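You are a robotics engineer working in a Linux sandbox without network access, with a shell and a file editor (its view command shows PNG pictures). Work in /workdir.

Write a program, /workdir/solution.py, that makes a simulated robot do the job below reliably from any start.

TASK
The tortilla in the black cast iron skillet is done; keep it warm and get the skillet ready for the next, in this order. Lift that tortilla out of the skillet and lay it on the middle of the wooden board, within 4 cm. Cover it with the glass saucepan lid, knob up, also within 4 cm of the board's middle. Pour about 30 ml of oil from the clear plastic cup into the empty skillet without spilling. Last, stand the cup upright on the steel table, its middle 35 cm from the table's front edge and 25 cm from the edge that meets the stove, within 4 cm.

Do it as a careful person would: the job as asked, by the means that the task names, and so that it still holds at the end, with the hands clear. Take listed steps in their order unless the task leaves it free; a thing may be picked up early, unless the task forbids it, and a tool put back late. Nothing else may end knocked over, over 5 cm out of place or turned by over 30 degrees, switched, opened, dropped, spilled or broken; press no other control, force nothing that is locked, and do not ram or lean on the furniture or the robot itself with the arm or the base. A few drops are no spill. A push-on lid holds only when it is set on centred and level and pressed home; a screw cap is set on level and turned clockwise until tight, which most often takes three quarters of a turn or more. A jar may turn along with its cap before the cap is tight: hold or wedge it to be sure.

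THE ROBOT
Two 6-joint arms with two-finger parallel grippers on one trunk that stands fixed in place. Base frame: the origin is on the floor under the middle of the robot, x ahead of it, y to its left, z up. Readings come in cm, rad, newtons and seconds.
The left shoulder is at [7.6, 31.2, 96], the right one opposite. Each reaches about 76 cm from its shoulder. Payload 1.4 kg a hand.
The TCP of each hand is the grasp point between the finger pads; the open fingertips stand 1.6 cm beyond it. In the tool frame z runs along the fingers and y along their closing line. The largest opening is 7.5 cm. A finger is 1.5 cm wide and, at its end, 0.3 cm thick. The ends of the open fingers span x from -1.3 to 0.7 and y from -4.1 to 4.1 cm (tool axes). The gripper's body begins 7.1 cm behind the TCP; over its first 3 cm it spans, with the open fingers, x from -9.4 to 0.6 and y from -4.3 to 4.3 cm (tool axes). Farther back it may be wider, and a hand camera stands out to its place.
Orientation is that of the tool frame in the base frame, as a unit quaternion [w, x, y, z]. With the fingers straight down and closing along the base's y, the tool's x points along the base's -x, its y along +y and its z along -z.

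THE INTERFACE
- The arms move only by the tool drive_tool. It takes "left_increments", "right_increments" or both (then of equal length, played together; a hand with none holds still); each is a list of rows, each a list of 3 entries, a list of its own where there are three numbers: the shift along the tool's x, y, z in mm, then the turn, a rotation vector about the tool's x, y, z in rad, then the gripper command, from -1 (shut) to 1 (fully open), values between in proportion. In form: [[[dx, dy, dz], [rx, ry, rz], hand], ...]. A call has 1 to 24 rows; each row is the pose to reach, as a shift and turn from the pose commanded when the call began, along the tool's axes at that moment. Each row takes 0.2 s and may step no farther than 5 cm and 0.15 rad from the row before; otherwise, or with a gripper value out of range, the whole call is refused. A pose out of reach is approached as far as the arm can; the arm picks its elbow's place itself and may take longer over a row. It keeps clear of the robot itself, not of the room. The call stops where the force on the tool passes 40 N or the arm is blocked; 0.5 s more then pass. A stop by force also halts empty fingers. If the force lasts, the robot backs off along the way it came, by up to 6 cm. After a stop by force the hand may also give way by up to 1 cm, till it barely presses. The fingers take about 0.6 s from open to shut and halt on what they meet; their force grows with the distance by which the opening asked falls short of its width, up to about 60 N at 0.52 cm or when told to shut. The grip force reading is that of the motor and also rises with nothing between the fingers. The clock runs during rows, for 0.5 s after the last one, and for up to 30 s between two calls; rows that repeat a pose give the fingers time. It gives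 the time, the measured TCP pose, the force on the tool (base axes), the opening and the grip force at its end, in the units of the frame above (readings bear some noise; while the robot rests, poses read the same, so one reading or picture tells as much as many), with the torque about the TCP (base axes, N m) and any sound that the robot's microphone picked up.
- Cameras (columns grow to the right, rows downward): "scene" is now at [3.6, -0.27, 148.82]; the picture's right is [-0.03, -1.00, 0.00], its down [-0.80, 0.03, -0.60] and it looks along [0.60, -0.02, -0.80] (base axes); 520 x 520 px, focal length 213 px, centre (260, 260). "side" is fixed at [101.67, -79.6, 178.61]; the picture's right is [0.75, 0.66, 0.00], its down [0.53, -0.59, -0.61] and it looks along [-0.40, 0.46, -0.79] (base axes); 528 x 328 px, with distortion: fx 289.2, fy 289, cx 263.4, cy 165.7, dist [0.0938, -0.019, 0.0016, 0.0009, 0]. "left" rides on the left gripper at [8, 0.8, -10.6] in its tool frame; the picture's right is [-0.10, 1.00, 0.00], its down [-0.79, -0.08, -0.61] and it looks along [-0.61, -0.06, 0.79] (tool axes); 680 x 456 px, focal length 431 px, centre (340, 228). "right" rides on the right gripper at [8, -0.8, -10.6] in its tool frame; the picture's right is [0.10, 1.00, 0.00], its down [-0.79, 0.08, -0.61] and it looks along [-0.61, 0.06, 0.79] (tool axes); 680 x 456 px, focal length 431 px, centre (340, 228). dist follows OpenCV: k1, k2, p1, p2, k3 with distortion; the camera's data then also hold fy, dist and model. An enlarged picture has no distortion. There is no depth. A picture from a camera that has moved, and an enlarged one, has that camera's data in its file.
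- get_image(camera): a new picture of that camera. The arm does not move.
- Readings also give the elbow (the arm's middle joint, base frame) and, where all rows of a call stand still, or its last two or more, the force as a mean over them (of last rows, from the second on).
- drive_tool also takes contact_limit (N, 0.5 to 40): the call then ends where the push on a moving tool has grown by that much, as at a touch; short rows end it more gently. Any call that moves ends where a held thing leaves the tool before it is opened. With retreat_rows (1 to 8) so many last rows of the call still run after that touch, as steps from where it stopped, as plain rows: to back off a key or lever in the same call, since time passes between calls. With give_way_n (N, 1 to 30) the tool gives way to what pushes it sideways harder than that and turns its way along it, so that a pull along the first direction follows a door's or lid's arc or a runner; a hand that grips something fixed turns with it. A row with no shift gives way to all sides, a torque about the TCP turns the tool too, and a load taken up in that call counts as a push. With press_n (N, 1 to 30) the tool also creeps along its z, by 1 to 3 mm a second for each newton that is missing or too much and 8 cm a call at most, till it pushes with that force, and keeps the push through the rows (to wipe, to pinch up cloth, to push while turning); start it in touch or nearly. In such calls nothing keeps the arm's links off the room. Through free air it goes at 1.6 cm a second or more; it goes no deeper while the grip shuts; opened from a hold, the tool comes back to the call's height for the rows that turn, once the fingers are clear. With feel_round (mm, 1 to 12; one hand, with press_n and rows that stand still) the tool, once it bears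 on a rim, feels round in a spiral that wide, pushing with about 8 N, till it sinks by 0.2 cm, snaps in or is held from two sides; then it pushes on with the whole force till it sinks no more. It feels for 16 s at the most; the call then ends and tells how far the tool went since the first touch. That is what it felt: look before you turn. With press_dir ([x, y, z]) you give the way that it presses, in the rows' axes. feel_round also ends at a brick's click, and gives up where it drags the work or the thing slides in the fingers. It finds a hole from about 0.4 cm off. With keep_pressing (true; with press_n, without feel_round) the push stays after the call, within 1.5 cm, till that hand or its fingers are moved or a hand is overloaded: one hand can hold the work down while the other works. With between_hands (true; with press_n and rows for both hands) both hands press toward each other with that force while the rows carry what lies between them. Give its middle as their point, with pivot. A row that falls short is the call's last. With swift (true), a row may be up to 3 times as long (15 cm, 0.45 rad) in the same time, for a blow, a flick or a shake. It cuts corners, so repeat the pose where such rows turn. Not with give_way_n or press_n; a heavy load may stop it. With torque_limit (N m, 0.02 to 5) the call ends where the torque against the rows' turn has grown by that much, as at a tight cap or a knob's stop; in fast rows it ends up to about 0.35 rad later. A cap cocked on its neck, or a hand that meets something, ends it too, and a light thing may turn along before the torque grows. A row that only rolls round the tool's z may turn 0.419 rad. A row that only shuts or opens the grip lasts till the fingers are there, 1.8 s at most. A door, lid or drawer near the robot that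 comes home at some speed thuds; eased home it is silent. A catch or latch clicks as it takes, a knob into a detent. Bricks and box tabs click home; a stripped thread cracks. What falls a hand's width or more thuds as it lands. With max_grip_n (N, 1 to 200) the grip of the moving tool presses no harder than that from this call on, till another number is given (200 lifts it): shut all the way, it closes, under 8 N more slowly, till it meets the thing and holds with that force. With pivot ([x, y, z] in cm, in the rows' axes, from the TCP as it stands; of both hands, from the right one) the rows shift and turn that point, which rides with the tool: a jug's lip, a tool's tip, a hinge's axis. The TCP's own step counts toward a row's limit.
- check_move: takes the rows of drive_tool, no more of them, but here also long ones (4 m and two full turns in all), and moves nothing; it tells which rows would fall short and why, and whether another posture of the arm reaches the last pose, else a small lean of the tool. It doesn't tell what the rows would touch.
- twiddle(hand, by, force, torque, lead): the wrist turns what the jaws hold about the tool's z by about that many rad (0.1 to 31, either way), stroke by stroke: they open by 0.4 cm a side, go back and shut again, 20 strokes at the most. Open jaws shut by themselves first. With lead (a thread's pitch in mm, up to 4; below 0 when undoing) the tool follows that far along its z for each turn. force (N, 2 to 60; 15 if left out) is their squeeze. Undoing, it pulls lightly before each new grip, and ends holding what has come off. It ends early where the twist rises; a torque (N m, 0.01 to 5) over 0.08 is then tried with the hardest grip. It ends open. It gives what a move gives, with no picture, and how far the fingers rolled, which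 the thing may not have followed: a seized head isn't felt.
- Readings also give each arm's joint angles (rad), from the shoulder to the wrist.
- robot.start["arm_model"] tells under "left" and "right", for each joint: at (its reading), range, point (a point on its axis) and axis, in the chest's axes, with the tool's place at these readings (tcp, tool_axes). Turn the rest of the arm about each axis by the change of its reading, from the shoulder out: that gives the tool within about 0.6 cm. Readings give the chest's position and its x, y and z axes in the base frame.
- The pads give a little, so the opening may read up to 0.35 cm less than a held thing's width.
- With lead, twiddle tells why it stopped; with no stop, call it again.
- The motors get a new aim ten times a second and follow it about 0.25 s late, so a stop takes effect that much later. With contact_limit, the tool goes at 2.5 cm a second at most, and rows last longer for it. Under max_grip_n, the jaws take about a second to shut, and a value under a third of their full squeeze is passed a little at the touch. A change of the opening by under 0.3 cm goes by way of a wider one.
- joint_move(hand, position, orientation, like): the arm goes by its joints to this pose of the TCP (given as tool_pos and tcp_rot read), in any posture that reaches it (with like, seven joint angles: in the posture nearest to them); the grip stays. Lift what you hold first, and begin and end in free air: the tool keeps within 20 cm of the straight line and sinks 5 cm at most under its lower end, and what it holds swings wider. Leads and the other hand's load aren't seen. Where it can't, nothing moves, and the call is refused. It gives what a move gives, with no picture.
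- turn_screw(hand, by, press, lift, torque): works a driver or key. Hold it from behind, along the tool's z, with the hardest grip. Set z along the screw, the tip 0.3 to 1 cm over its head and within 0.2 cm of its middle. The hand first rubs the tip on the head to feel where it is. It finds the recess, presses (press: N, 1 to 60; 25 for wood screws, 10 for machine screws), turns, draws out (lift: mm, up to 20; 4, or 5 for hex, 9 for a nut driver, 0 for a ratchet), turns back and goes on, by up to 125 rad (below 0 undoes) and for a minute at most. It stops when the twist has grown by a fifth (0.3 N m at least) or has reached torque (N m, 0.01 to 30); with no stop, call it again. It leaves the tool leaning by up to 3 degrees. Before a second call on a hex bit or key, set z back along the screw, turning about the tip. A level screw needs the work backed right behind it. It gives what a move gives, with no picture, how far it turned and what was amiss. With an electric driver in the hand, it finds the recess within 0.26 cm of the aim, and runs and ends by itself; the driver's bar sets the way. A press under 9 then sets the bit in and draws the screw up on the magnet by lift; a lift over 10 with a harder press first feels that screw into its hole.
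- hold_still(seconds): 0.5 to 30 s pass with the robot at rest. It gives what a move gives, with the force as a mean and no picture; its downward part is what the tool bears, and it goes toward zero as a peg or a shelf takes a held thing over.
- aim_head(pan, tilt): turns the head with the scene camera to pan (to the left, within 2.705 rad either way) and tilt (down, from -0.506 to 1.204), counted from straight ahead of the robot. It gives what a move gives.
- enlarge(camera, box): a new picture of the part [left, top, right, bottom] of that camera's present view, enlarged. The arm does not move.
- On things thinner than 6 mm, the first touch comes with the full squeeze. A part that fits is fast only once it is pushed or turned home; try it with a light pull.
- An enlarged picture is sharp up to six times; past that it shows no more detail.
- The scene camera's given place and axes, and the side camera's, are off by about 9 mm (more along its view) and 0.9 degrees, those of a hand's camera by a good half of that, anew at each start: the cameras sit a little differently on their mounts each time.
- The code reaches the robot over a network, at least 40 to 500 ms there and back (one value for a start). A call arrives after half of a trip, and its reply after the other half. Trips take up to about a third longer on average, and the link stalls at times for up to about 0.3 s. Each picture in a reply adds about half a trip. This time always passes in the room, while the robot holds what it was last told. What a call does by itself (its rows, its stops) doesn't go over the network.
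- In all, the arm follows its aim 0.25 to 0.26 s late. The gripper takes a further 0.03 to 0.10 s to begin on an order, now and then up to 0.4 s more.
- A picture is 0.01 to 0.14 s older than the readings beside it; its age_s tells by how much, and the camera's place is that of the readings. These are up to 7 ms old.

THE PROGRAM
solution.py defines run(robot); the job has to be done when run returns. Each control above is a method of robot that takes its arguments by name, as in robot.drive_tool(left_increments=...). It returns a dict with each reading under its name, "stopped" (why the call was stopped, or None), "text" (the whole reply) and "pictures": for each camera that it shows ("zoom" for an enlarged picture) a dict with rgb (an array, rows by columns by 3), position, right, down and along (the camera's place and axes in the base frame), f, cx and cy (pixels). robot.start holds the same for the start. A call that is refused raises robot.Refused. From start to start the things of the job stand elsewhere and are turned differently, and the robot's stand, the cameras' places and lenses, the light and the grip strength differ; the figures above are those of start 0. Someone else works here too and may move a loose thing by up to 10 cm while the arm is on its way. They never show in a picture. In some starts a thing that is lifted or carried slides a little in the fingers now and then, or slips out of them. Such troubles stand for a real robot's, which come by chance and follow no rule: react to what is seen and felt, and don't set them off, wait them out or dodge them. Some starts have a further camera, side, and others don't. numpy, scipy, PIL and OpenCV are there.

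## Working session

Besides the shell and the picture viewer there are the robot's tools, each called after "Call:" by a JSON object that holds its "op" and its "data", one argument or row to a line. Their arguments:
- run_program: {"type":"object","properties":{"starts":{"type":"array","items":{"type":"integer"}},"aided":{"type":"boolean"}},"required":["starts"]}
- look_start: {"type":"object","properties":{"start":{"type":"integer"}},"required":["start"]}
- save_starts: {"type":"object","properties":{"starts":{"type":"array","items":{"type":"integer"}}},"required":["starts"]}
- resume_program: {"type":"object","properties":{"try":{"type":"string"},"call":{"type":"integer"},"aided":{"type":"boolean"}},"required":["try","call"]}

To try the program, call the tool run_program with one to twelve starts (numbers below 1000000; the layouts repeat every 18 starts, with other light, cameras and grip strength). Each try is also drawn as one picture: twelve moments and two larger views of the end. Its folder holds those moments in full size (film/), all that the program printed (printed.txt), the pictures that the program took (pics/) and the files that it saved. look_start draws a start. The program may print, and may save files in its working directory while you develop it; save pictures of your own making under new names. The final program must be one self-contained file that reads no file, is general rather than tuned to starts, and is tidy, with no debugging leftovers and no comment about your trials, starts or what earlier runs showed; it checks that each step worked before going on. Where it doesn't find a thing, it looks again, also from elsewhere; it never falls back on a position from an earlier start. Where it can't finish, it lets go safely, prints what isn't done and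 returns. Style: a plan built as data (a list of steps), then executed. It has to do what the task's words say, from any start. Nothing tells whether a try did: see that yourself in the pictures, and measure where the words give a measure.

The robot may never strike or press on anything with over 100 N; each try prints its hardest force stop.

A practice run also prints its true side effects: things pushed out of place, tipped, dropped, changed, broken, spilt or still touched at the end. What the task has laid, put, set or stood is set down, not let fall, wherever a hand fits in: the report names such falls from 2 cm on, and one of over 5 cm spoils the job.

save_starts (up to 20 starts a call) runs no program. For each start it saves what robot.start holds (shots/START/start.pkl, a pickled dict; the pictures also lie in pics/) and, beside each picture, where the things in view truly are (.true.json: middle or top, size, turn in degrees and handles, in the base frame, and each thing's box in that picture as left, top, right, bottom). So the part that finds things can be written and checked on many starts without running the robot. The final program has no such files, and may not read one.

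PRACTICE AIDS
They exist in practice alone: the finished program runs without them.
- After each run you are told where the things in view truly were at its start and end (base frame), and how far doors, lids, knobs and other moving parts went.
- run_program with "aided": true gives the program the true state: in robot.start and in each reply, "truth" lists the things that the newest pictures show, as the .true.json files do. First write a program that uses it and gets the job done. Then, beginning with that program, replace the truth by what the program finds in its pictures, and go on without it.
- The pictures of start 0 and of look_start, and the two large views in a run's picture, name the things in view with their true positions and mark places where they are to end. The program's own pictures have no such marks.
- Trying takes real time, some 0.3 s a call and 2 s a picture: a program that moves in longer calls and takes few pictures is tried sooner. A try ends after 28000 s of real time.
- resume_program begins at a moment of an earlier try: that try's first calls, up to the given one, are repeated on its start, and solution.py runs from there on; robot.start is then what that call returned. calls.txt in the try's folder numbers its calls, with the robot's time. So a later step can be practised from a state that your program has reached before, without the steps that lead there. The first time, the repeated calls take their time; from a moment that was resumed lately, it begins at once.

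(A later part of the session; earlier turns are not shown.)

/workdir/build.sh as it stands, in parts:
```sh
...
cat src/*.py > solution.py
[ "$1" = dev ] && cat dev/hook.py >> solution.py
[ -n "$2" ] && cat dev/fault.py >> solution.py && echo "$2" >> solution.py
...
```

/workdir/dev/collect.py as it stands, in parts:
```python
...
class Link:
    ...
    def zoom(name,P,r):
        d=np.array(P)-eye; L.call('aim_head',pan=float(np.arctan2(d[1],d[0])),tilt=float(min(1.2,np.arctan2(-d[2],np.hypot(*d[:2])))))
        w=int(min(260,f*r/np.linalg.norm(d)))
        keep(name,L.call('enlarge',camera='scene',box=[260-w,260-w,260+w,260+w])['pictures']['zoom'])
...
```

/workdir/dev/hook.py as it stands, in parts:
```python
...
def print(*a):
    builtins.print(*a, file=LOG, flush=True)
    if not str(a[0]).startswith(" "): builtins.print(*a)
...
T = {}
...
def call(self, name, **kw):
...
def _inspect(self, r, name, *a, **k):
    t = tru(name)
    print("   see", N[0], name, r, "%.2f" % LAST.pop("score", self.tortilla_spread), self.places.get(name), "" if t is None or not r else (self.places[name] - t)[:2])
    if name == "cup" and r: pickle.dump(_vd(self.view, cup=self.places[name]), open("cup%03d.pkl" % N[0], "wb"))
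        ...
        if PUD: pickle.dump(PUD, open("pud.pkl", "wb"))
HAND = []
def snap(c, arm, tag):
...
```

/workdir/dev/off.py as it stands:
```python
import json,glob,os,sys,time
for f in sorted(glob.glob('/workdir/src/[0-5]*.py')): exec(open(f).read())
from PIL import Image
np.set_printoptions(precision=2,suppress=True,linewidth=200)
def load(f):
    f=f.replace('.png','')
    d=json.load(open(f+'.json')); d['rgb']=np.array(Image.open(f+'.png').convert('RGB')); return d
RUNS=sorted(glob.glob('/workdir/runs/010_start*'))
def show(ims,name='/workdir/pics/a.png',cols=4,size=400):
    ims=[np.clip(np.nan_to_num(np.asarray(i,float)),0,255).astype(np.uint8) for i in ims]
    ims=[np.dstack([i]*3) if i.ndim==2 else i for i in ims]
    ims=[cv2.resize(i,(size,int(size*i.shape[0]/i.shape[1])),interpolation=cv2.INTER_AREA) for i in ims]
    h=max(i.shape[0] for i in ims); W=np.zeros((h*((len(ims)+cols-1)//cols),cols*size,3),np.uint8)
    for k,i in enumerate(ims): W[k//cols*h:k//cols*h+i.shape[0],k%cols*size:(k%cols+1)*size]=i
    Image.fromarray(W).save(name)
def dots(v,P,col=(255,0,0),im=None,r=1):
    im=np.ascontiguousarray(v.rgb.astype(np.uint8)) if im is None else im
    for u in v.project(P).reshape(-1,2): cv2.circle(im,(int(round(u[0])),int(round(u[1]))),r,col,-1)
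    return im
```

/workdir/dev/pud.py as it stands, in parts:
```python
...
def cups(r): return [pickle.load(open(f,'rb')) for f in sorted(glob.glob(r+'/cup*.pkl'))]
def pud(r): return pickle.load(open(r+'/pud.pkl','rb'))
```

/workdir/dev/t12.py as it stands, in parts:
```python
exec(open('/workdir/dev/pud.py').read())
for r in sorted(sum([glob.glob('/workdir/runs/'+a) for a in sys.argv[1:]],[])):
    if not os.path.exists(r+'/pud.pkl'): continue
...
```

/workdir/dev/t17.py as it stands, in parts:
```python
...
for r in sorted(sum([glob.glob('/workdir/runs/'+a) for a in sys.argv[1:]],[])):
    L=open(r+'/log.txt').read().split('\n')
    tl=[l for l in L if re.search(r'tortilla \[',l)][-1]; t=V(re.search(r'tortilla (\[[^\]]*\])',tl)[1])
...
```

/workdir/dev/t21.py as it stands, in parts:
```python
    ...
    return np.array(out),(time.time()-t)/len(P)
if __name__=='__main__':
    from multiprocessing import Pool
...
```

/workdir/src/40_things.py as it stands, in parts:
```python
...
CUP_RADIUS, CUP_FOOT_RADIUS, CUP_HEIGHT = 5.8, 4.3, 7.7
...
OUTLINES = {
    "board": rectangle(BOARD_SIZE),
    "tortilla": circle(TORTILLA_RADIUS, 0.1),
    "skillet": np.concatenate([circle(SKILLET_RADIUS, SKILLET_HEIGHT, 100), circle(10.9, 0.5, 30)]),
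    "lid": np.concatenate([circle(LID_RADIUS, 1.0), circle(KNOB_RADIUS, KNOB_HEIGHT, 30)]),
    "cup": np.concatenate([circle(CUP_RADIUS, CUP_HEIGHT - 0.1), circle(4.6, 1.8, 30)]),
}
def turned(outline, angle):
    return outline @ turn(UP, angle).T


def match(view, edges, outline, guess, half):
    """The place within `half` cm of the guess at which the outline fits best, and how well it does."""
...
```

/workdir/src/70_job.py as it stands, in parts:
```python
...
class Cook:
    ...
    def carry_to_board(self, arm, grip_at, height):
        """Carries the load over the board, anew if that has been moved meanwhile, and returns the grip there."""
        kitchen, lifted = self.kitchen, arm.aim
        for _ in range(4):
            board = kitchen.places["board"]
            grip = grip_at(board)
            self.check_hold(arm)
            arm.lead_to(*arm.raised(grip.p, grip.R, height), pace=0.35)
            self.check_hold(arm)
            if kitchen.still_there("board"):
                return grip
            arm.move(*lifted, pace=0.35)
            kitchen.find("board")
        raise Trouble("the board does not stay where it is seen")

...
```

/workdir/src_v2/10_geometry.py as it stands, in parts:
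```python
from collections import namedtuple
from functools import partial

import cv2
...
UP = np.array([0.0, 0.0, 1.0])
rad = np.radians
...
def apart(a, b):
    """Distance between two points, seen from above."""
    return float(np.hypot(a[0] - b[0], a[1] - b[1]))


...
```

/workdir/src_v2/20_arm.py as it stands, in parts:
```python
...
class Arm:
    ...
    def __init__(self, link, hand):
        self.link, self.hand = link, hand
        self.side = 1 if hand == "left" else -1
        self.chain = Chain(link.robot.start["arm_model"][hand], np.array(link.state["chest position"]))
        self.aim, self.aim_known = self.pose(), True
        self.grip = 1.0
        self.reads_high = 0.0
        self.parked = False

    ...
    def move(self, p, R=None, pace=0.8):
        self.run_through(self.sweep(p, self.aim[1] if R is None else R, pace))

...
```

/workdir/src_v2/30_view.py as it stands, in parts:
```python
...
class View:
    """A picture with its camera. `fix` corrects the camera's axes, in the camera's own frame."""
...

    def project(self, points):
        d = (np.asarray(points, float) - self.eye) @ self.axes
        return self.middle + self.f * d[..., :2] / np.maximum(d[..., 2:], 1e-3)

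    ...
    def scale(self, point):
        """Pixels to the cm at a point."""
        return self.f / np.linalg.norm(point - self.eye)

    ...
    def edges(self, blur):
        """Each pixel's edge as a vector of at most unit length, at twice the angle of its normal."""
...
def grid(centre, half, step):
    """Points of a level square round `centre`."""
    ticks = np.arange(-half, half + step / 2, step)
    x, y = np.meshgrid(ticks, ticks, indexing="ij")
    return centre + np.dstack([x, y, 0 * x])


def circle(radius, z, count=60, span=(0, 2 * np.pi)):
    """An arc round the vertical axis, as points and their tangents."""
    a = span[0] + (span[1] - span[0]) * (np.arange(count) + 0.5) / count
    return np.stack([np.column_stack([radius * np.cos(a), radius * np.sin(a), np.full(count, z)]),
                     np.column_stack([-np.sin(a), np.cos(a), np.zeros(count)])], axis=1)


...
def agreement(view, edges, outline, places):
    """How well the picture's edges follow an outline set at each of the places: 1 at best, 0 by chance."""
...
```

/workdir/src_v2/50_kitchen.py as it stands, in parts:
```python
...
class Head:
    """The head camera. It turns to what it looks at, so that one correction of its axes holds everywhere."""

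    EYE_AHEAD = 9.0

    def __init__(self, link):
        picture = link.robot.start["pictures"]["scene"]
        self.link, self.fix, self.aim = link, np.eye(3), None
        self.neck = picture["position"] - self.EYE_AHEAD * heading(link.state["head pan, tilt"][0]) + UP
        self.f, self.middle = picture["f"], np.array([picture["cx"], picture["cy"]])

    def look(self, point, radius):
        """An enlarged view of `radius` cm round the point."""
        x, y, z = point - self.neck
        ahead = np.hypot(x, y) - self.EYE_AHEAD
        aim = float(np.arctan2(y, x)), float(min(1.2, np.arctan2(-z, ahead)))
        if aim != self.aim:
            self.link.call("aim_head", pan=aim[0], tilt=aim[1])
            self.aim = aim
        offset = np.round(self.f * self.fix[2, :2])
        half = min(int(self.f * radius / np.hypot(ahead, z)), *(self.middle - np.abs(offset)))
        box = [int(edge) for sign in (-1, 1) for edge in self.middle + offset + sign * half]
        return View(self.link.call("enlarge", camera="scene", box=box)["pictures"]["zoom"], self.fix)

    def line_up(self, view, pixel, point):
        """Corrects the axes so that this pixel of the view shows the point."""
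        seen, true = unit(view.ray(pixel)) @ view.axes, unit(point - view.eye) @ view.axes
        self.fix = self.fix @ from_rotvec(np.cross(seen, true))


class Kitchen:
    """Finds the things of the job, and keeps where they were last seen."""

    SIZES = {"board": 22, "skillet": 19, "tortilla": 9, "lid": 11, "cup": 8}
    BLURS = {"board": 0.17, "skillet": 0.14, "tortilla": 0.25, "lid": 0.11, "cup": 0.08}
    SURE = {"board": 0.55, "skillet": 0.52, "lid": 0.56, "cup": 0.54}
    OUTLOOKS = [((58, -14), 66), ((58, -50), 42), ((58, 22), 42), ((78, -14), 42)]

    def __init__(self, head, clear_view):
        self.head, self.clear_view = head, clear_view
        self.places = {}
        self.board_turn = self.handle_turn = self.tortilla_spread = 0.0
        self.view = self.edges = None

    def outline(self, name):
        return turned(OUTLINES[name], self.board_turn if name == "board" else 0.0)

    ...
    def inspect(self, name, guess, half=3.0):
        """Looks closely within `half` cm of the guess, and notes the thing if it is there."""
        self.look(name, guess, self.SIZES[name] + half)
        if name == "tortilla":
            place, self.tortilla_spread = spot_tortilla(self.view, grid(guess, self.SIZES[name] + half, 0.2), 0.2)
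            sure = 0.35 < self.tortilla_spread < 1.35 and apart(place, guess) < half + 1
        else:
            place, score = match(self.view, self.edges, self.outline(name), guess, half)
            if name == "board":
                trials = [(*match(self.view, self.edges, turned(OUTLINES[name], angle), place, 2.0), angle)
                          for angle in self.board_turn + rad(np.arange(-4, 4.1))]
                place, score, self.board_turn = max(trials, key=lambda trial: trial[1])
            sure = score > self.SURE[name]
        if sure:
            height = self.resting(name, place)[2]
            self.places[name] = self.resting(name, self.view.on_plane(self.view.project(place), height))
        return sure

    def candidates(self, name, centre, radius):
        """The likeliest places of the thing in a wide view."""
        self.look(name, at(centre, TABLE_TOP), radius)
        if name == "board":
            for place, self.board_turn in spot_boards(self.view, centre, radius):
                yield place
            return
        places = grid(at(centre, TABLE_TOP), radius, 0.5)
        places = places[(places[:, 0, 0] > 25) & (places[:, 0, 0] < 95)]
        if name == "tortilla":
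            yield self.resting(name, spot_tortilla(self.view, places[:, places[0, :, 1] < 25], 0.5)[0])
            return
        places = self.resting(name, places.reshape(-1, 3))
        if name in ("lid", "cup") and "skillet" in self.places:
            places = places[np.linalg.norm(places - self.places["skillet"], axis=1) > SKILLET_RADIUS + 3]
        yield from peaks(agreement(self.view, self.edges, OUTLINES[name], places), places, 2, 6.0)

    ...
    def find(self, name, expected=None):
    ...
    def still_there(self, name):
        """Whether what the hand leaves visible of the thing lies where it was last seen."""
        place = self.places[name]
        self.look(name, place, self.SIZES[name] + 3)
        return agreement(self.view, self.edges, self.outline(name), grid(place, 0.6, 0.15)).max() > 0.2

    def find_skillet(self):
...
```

View /tmp/m.png

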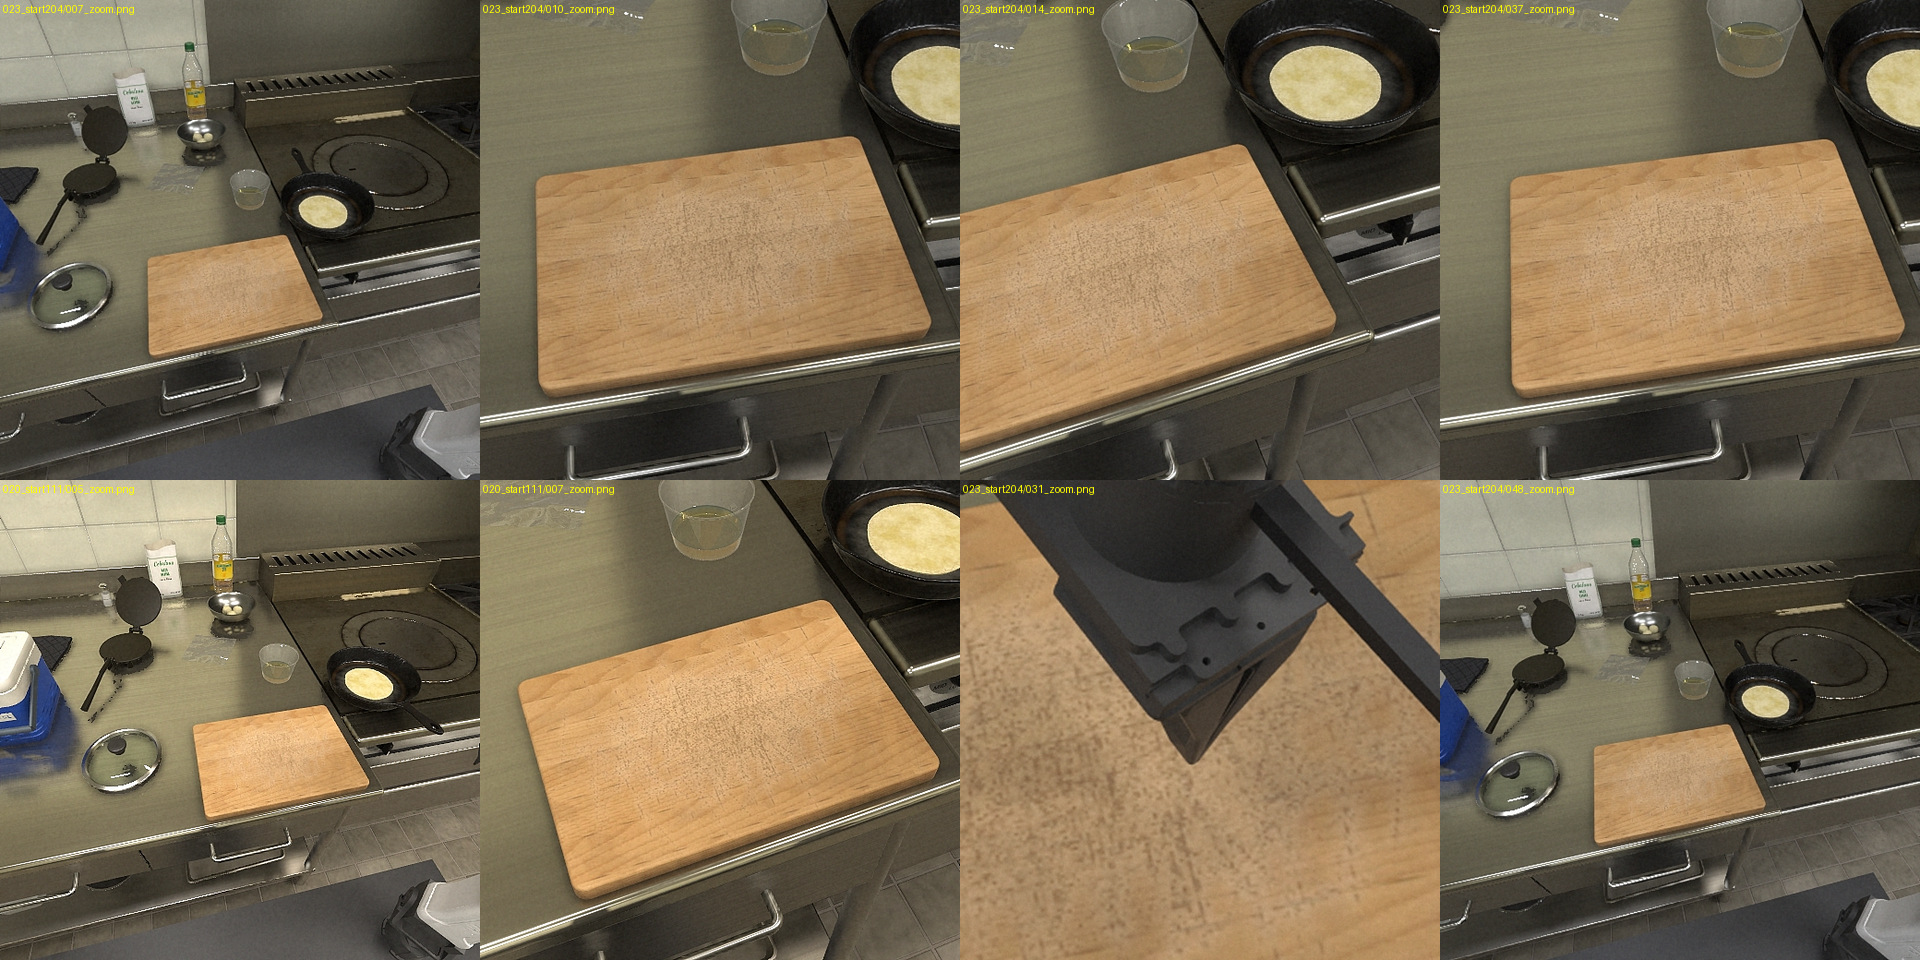

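```bash
cd /workdir; cat > dev/t22.py <<'EOF'
exec(open('/workdir/dev/pud.py').read())
import re,copy
def survey(r):
    c=cups(r)[0]; Z=sorted(glob.glob(r+'/pics/*zoom.json')); J=[json.load(open(f)) for f in Z]
    k=int(np.argmin([np.linalg.norm(np.array(j['position'])-c['eye']) for j in J]))
    j=J[k]; fix=np.column_stack([j['right'],j['down'],j['along']]).T@c['axes']
    L=open(r+'/log.txt').read(); L=L[L.index('step line_up_head'):L.index('step survey')]
    out={}
    for m in re.finditer(r'see \d+ (\w+) True [\d.]+ \[(.*?)\] ?(\[.*\])?',L):
        name=m[1]; p=np.array(m[2].split(),float)
        if name=='tortilla': continue
        best=None
        for f,j in list(zip(Z,J))[max(0,k-6):k+4]:
            v=View(load(f[:-5]),fix); d=np.linalg.norm(v.project(p+(0 if name=='board' else 2.5)*UP)-260)+abs(260/v.scale(p)-Kitchen.SIZES[name]-3)*10
            if best is None or d<best[0]: best=d,v
        out[name]=(best[1],p,np.array(m[3][1:-1].split(),float) if m[3] else None)
    return out
if __name__=='__main__':
  D=np.arange(-5,5.1,0.5)
  for r in sorted(sum([glob.glob('/workdir/runs/'+a) for a in sys.argv[1:]],[])):
    line=r[-12:]
    for name,(v,p,err) in survey(r).items():
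        e=v.edges(max(0.8,Kitchen.BLURS[name]*v.scale(p))); sc=[];pl=[]
        for dz in D:
            w=copy.copy(v); w.eye=v.eye+dz*v.axes[:,2]
            t=[match(w,e,turned(OUTLINES[name],a),p,1.5) for a in (rad(np.arange(-2,2.1,1)) if name=='board' else [0])]
            q,s=max(t,key=lambda t:t[1]); sc.append(s); pl.append(q)
        sc=np.array(sc); w=np.maximum(sc-sc.max()+0.05,0); i=sc.argmax()
        line+=' | %s %.1f %.2f>%.2f d%s'%(name[:3],w@D/w.sum(),sc[10],sc.max(),(pl[i]-pl[10])[:2].round(1))
    print(line)
EOF
python3 dev/t22.py '018*' '02[0-2]*'
```

```text
018_start111 | boa 0.5 0.94>0.96 d[0.1 0. ] | ski 1.0 0.70>0.71 d[ 0.1 -0.1] | lid -1.0 0.74>0.87 d[0.5 0.2] | cup 0.5 0.81>0.82 d[0. 0.]
018_start113 | boa -0.3 0.98>0.98 d[-0.1 -0. ] | ski -0.6 0.75>0.79 d[-0.2  0. ] | lid 0.0 0.86>0.86 d[0. 0.] | cup -0.8 0.87>0.89 d[ 0. -0.]
018_start200 | boa 0.8 0.90>0.93 d[0.2 0.1] | ski 1.1 0.71>0.79 d[-0.   0.1] | lid -2.0 0.73>0.85 d[0.3 0.1] | cup 0.6 0.78>0.81 d[0.1 0.1]
018_start201 | boa -0.7 0.94>0.96 d[-0.1 -0. ] | ski -0.2 0.70>0.70 d[ 0. -0.] | lid 1.6 0.83>0.84 d[-0. -0.] | cup -1.2 0.82>0.83 d[-0. -0.]
018_start202 | boa 1.7 0.53>0.55 d[ 0.4 -0. ] | ski -0.6 0.75>0.76 d[ 0. -0.] | lid -0.4 0.87>0.90 d[0.1 0.1] | cup -2.5 0.83>0.90 d[ 0.5 -0.1]
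018_start203 | boa -0.5 0.97>0.98 d[-0.1  0. ] | ski 0.4 0.80>0.81 d[-0.  -0.1] | lid -0.3 0.84>0.86 d[-0.  0.] | cup -1.7 0.83>0.89 d[0.2 0. ]
020_start111 | boa 0.5 0.94>0.96 d[0.1 0. ] | ski 1.0 0.71>0.71 d[ 0.3 -0.2] | lid -1.6 0.74>0.87 d[0.5 0.1] | cup 0.5 0.80>0.82 d[0. 0.]
020_start202 | boa 1.5 0.54>0.55 d[ 0.4 -0.1] | ski -0.8 0.76>0.76 d[-0.1  0. ] | lid -0.5 0.87>0.91 d[0. 0.] | cup -2.4 0.82>0.90 d[ 0.4 -0.1]
020_start204 | boa 1.9 0.60>0.95 d[0.3 0. ] | ski 2.3 0.67>0.72 d[-0.1  0.3] | lid 0.5 0.67>0.84 d[0.4 0. ] | cup 0.6 0.81>0.81 d[-0. -0.]
020_start205 | boa -0.3 0.97>0.98 d[-0. -0.] | ski -0.5 0.75>0.77 d[-0.  0.] | lid -0.4 0.91>0.91 d[0. 0.] | cup -1.6 0.83>0.90 d[0.1 0. ]
020_start206 | boa -0.6 0.97>0.97 d[-0.1 -0. ] | ski -0.2 0.77>0.77 d[0. 0.] | lid 0.9 0.82>0.83 d[-0.  0.] | cup -1.9 0.82>0.85 d[ 0.1 -0.1]
020_start207 | boa -1.0 0.91>0.95 d[-0.1 -0. ] | ski -1.0 0.76>0.78 d[-0.   0.1] | lid -0.9 0.86>0.90 d[0.1 0.1] | cup -2.6 0.75>0.86 d[ 0.4 -0.2]
020_start208 | boa -0.3 0.96>0.97 d[-0.1 -0. ] | ski -0.1 0.74>0.74 d[ 0.1 -0. ] | lid 0.3 0.84>0.84 d[0. 0.] | cup -0.9 0.83>0.85 d[-0. -0.]
020_start209 | boa -1.6 0.86>0.97 d[-0.2 -0.2] | ski -1.7 0.72>0.74 d[ 0.4 -0.2] | lid -1.0 0.85>0.88 d[0.  0.1] | cup -2.4 0.78>0.87 d[0.3 0.1]
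021_start202 | boa 1.8 0.53>0.55 d[ 0.3 -0. ] | ski -0.8 0.76>0.76 d[0. 0.] | lid -0.3 0.87>0.90 d[0. 0.] | cup -2.5 0.83>0.90 d[ 0.4 -0.1]
021_start204 | boa 1.9 0.61>0.96 d[0.3 0.1] | ski 2.4 0.68>0.74 d[-0.1  0.3] | lid -0.3 0.70>0.83 d[0.2 0. ] | cup 0.7 0.82>0.82 d[ 0. -0.]
021_start210 | boa -1.7 0.87>0.97 d[-0.3 -0.4] | ski -0.9 0.72>0.73 d[-0.3  0.1] | lid -0.7 0.86>0.89 d[-0.   0.1] | cup -2.7 0.77>0.86 d[ 0.3 -0.1]
021_start211 | boa -1.0 0.94>0.97 d[ 0.  -0.1] | ski -1.5 0.75>0.79 d[-0.5  0.1] | lid -0.2 0.86>0.89 d[0.1 0. ] | cup -2.5 0.84>0.87 d[ 0.4 -0.1]
021_start212 | boa -0.9 0.95>0.97 d[-0.1 -0.1] | ski -0.6 0.74>0.75 d[-0.2 -0. ] | lid 1.1 0.87>0.89 d[-0.3 -0.1] | cup -1.7 0.82>0.88 d[ 0.1 -0.1]
021_start213 | boa -1.8 0.86>0.97 d[ 0.1 -0.2] | ski -1.8 0.74>0.77 d[ 0.1 -0.1] | lid -1.2 0.87>0.89 d[0.1 0.1] | cup -2.9 0.81>0.91 d[ 0.4 -0.1]
021_start214 | boa -0.2 0.96>0.96 d[0. 0.] | ski 1.1 0.71>0.75 d[-0.2  0.2] | lid 0.1 0.87>0.87 d[0. 0.] | cup -0.9 0.84>0.85 d[-0.1  0.1]
021_start215 | boa -0.8 0.96>0.98 d[-0.2 -0. ] | ski -0.6 0.79>0.82 d[-0.1  0. ] | lid 0.5 0.89>0.89 d[0. 0.] | cup -1.6 0.87>0.90 d[0.1 0. ]
021_start216 | boa -0.4 0.97>0.98 d[-0.1 -0. ] | ski -0.3 0.76>0.77 d[-0.1  0.1] | lid 0.1 0.87>0.88 d[0. 0.] | cup -1.2 0.82>0.90 d[0.2 0. ]
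021_start217 | boa -0.0 0.95>0.95 d[0. 0.] | ski -0.2 0.74>0.74 d[0. 0.] | lid -0.4 0.87>0.88 d[0. 0.] | cup -1.7 0.76>0.81 d[0.1 0. ]
022_start218 | boa -0.9 0.88>0.97 d[ 0.2 -0.2] | ski -0.6 0.75>0.77 d[-0.1  0. ] | cup -2.0 0.78>0.86 d[ 0.3 -0. ] | lid 0.1 0.79>0.85 d[0. 0.]
022_start219 | boa -1.1 0.89>0.97 d[ 0.2 -0.1] | ski -0.6 0.72>0.73 d[-0.  0.] | cup -2.6 0.74>0.85 d[ 0.4 -0.1] | lid 0.6 0.79>0.82 d[-0.  0.]
022_start220 | boa 2.5 0.41>0.43 d[ 0.2 -0.7] | ski 1.8 0.72>0.77 d[ 0.1 -0. ] | cup -1.1 0.86>0.86 d[0. 0.] | lid 0.8 0.90>0.91 d[-0. -0.]
022_start221 | boa 0.3 0.98>0.98 d[0. 0.] | ski 0.9 0.72>0.77 d[ 0.2 -0.1] | cup -0.5 0.85>0.85 d[0. 0.] | lid 0.2 0.86>0.87 d[0. 0.]
```

```bash
cd /workdir; python3 - <<'EOF'
def sub(p,a,b):
    s=open(p).read(); assert s.count(a)==1,(p,a,s.count(a)); open(p,'w').write(s.replace(a,b))
sub('src/10_geometry.py','from collections import namedtuple\n','from collections import namedtuple\nfrom copy import copy\n')
sub('src/30_view.py','''    def project(self, points):''','''    def advanced(self, by):
        """The same picture, with its camera `by` cm farther along the view."""
        view = copy(self)
        view.eye = self.eye + by * self.axes[:, 2]
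        return view

    def project(self, points):''')
p='src/50_kitchen.py'
sub(p,'''    """The head camera. It turns to what it looks at, so that one correction of its axes holds everywhere."""
''','''    """The head camera. It turns to what it looks at, so that one correction holds everywhere.

    `fix` corrects its axes, `ahead` its place along the view.
    """
''')
sub(p,"self.link, self.fix, self.aim = link, np.eye(3), None","self.link, self.fix, self.ahead, self.aim = link, np.eye(3), 0.0, None")
sub(p,'''        ahead = np.hypot(x, y) - self.EYE_AHEAD
        aim = float(np.arctan2(y, x)), float(min(1.2, np.arctan2(-z, ahead)))''','''        out = np.hypot(x, y) - self.EYE_AHEAD
        aim = float(np.arctan2(y, x)), float(min(1.2, np.arctan2(-z, out)))''')
sub(p,"np.hypot(ahead, z)","np.hypot(out, z)")
sub(p,'''        return View(self.link.call("enlarge", camera="scene", box=box)["pictures"]["zoom"], self.fix)
''','''        picture = self.link.call("enlarge", camera="scene", box=box)["pictures"]["zoom"]
        return View(picture, self.fix).advanced(self.ahead)
''')
sub(p,'''            if name == "board":
                trials = [(*match(self.view, self.edges, turned(OUTLINES[name], angle), place, 2.0), angle)
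                          for angle in self.board_turn + rad(np.arange(-4, 4.1))]
                place, score, self.board_turn = max(trials, key=lambda trial: trial[1])
''','''            if name == "board":
                place, score = self.fit_board(place)
''')
sub(p,'''    def candidates(self, name''','''    def fit_board(self, guess):
        """Fits the board's place and turn and, by its size, the camera's place along the view."""
        def fit(angle, by):
            return match(self.view.advanced(by), self.edges, turned(OUTLINES["board"], angle), guess, 2.0)

        angle, by = self.board_turn, 0.0
        for _ in range(2):
            angle = max(angle + rad(np.arange(-3, 3.1)), key=lambda angle: fit(angle, by)[1])
            by = max(np.arange(-4, 4.1, 0.5) - self.head.ahead, key=lambda by: fit(angle, by)[1])
        place, score = fit(angle, by)
        if score > self.SURE["board"]:
            self.board_turn, self.view = angle, self.view.advanced(by)
            self.head.ahead += by
        return place, score

    def candidates(self, name''')
sub(p,'SURE = {"board": 0.55,','SURE = {"board": 0.62,')
sub(p,'''        return agreement(self.view, self.edges, self.outline(name), grid(place, 0.6, 0.15)).max() > 0.2
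''','''        score = agreement(self.view, self.edges, self.outline(name), grid(place, 0.6, 0.15)).max()
        return score > (0.5 if name == "board" else 0.2)
''')
p='src/70_job.py'
sub(p,"kitchen, lifted = self.kitchen, arm.aim\n","kitchen, lifted, hidden = self.kitchen, arm.aim, False\n")
sub(p,'''            if kitchen.still_there("board"):
                return grip
            arm.move(*lifted, pace=0.35)
            kitchen.find("board")
''','''            if hidden or kitchen.still_there("board"):
                return grip
            arm.move(*lifted, pace=0.35)
            hidden = apart(kitchen.find("board"), board) < 1.0
''')
sub('src/40_things.py','circle(CUP_RADIUS, CUP_HEIGHT - 0.1), circle(4.6, 1.8, 30)','circle(CUP_RADIUS - 0.07, CUP_HEIGHT - 0.1), circle(4.6, 1.8, 30)')
s=open('dev/hook.py').read(); s=s[:s.index('HAND = []')]
s=s.replace('''else (self.places[name] - t)[:2])''','''else (self.places[name] - t)[:2], self.head.ahead if name == "board" else "")''')
open('dev/hook.py','w').write(s)
EOF
./build.sh dev; sed -n 1,12p dev/t16.py
```

```text
1313 solution.py
import re,glob,sys,numpy as np
np.set_printoptions(precision=1,suppress=True,linewidth=200)
V=lambda s: np.array([float(x) for x in re.findall(r'-?\d+\.?\d*',s)])
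for r in sorted(sum([glob.glob('/workdir/runs/'+a) for a in sys.argv[1:]],[])):
    L=open(r+'/log.txt').read().split('\n')
    P=[l for l in L if l.startswith('     press')]
    l=P[-2]; tip=V(re.findall(r'\[[^\]]*\]',l)[0]); t=V(re.findall(r'\[[^\]]*\]',l)[1])
    G=[l for l in L if 'grip pinch' in l]; g0,g1=V(G[0])[:2],V(G[-1])[:2]
    fr=lambda p,o: (lambda a: np.array([[np.cos(a),np.sin(a)],[-np.sin(a),np.cos(a)]]))(np.arctan2(p[1]+30,p[0]-6)+np.radians(o))
    sb=[l for l in L if re.search(r'see \d+ board True',l)]; st=[l for l in L if re.search(r'see \d+ tortilla True',l)][-1]
    b=V(re.findall(r'\[[^\]]*\]',sb[-1])[0]); te=V(re.findall(r'\[[^\]]*\]',st)[0])
    gaps=[float(re.search(r'gap (\S+)',l)[1]) for l in L if l.startswith('   hold') and ' cup ' in l]
```

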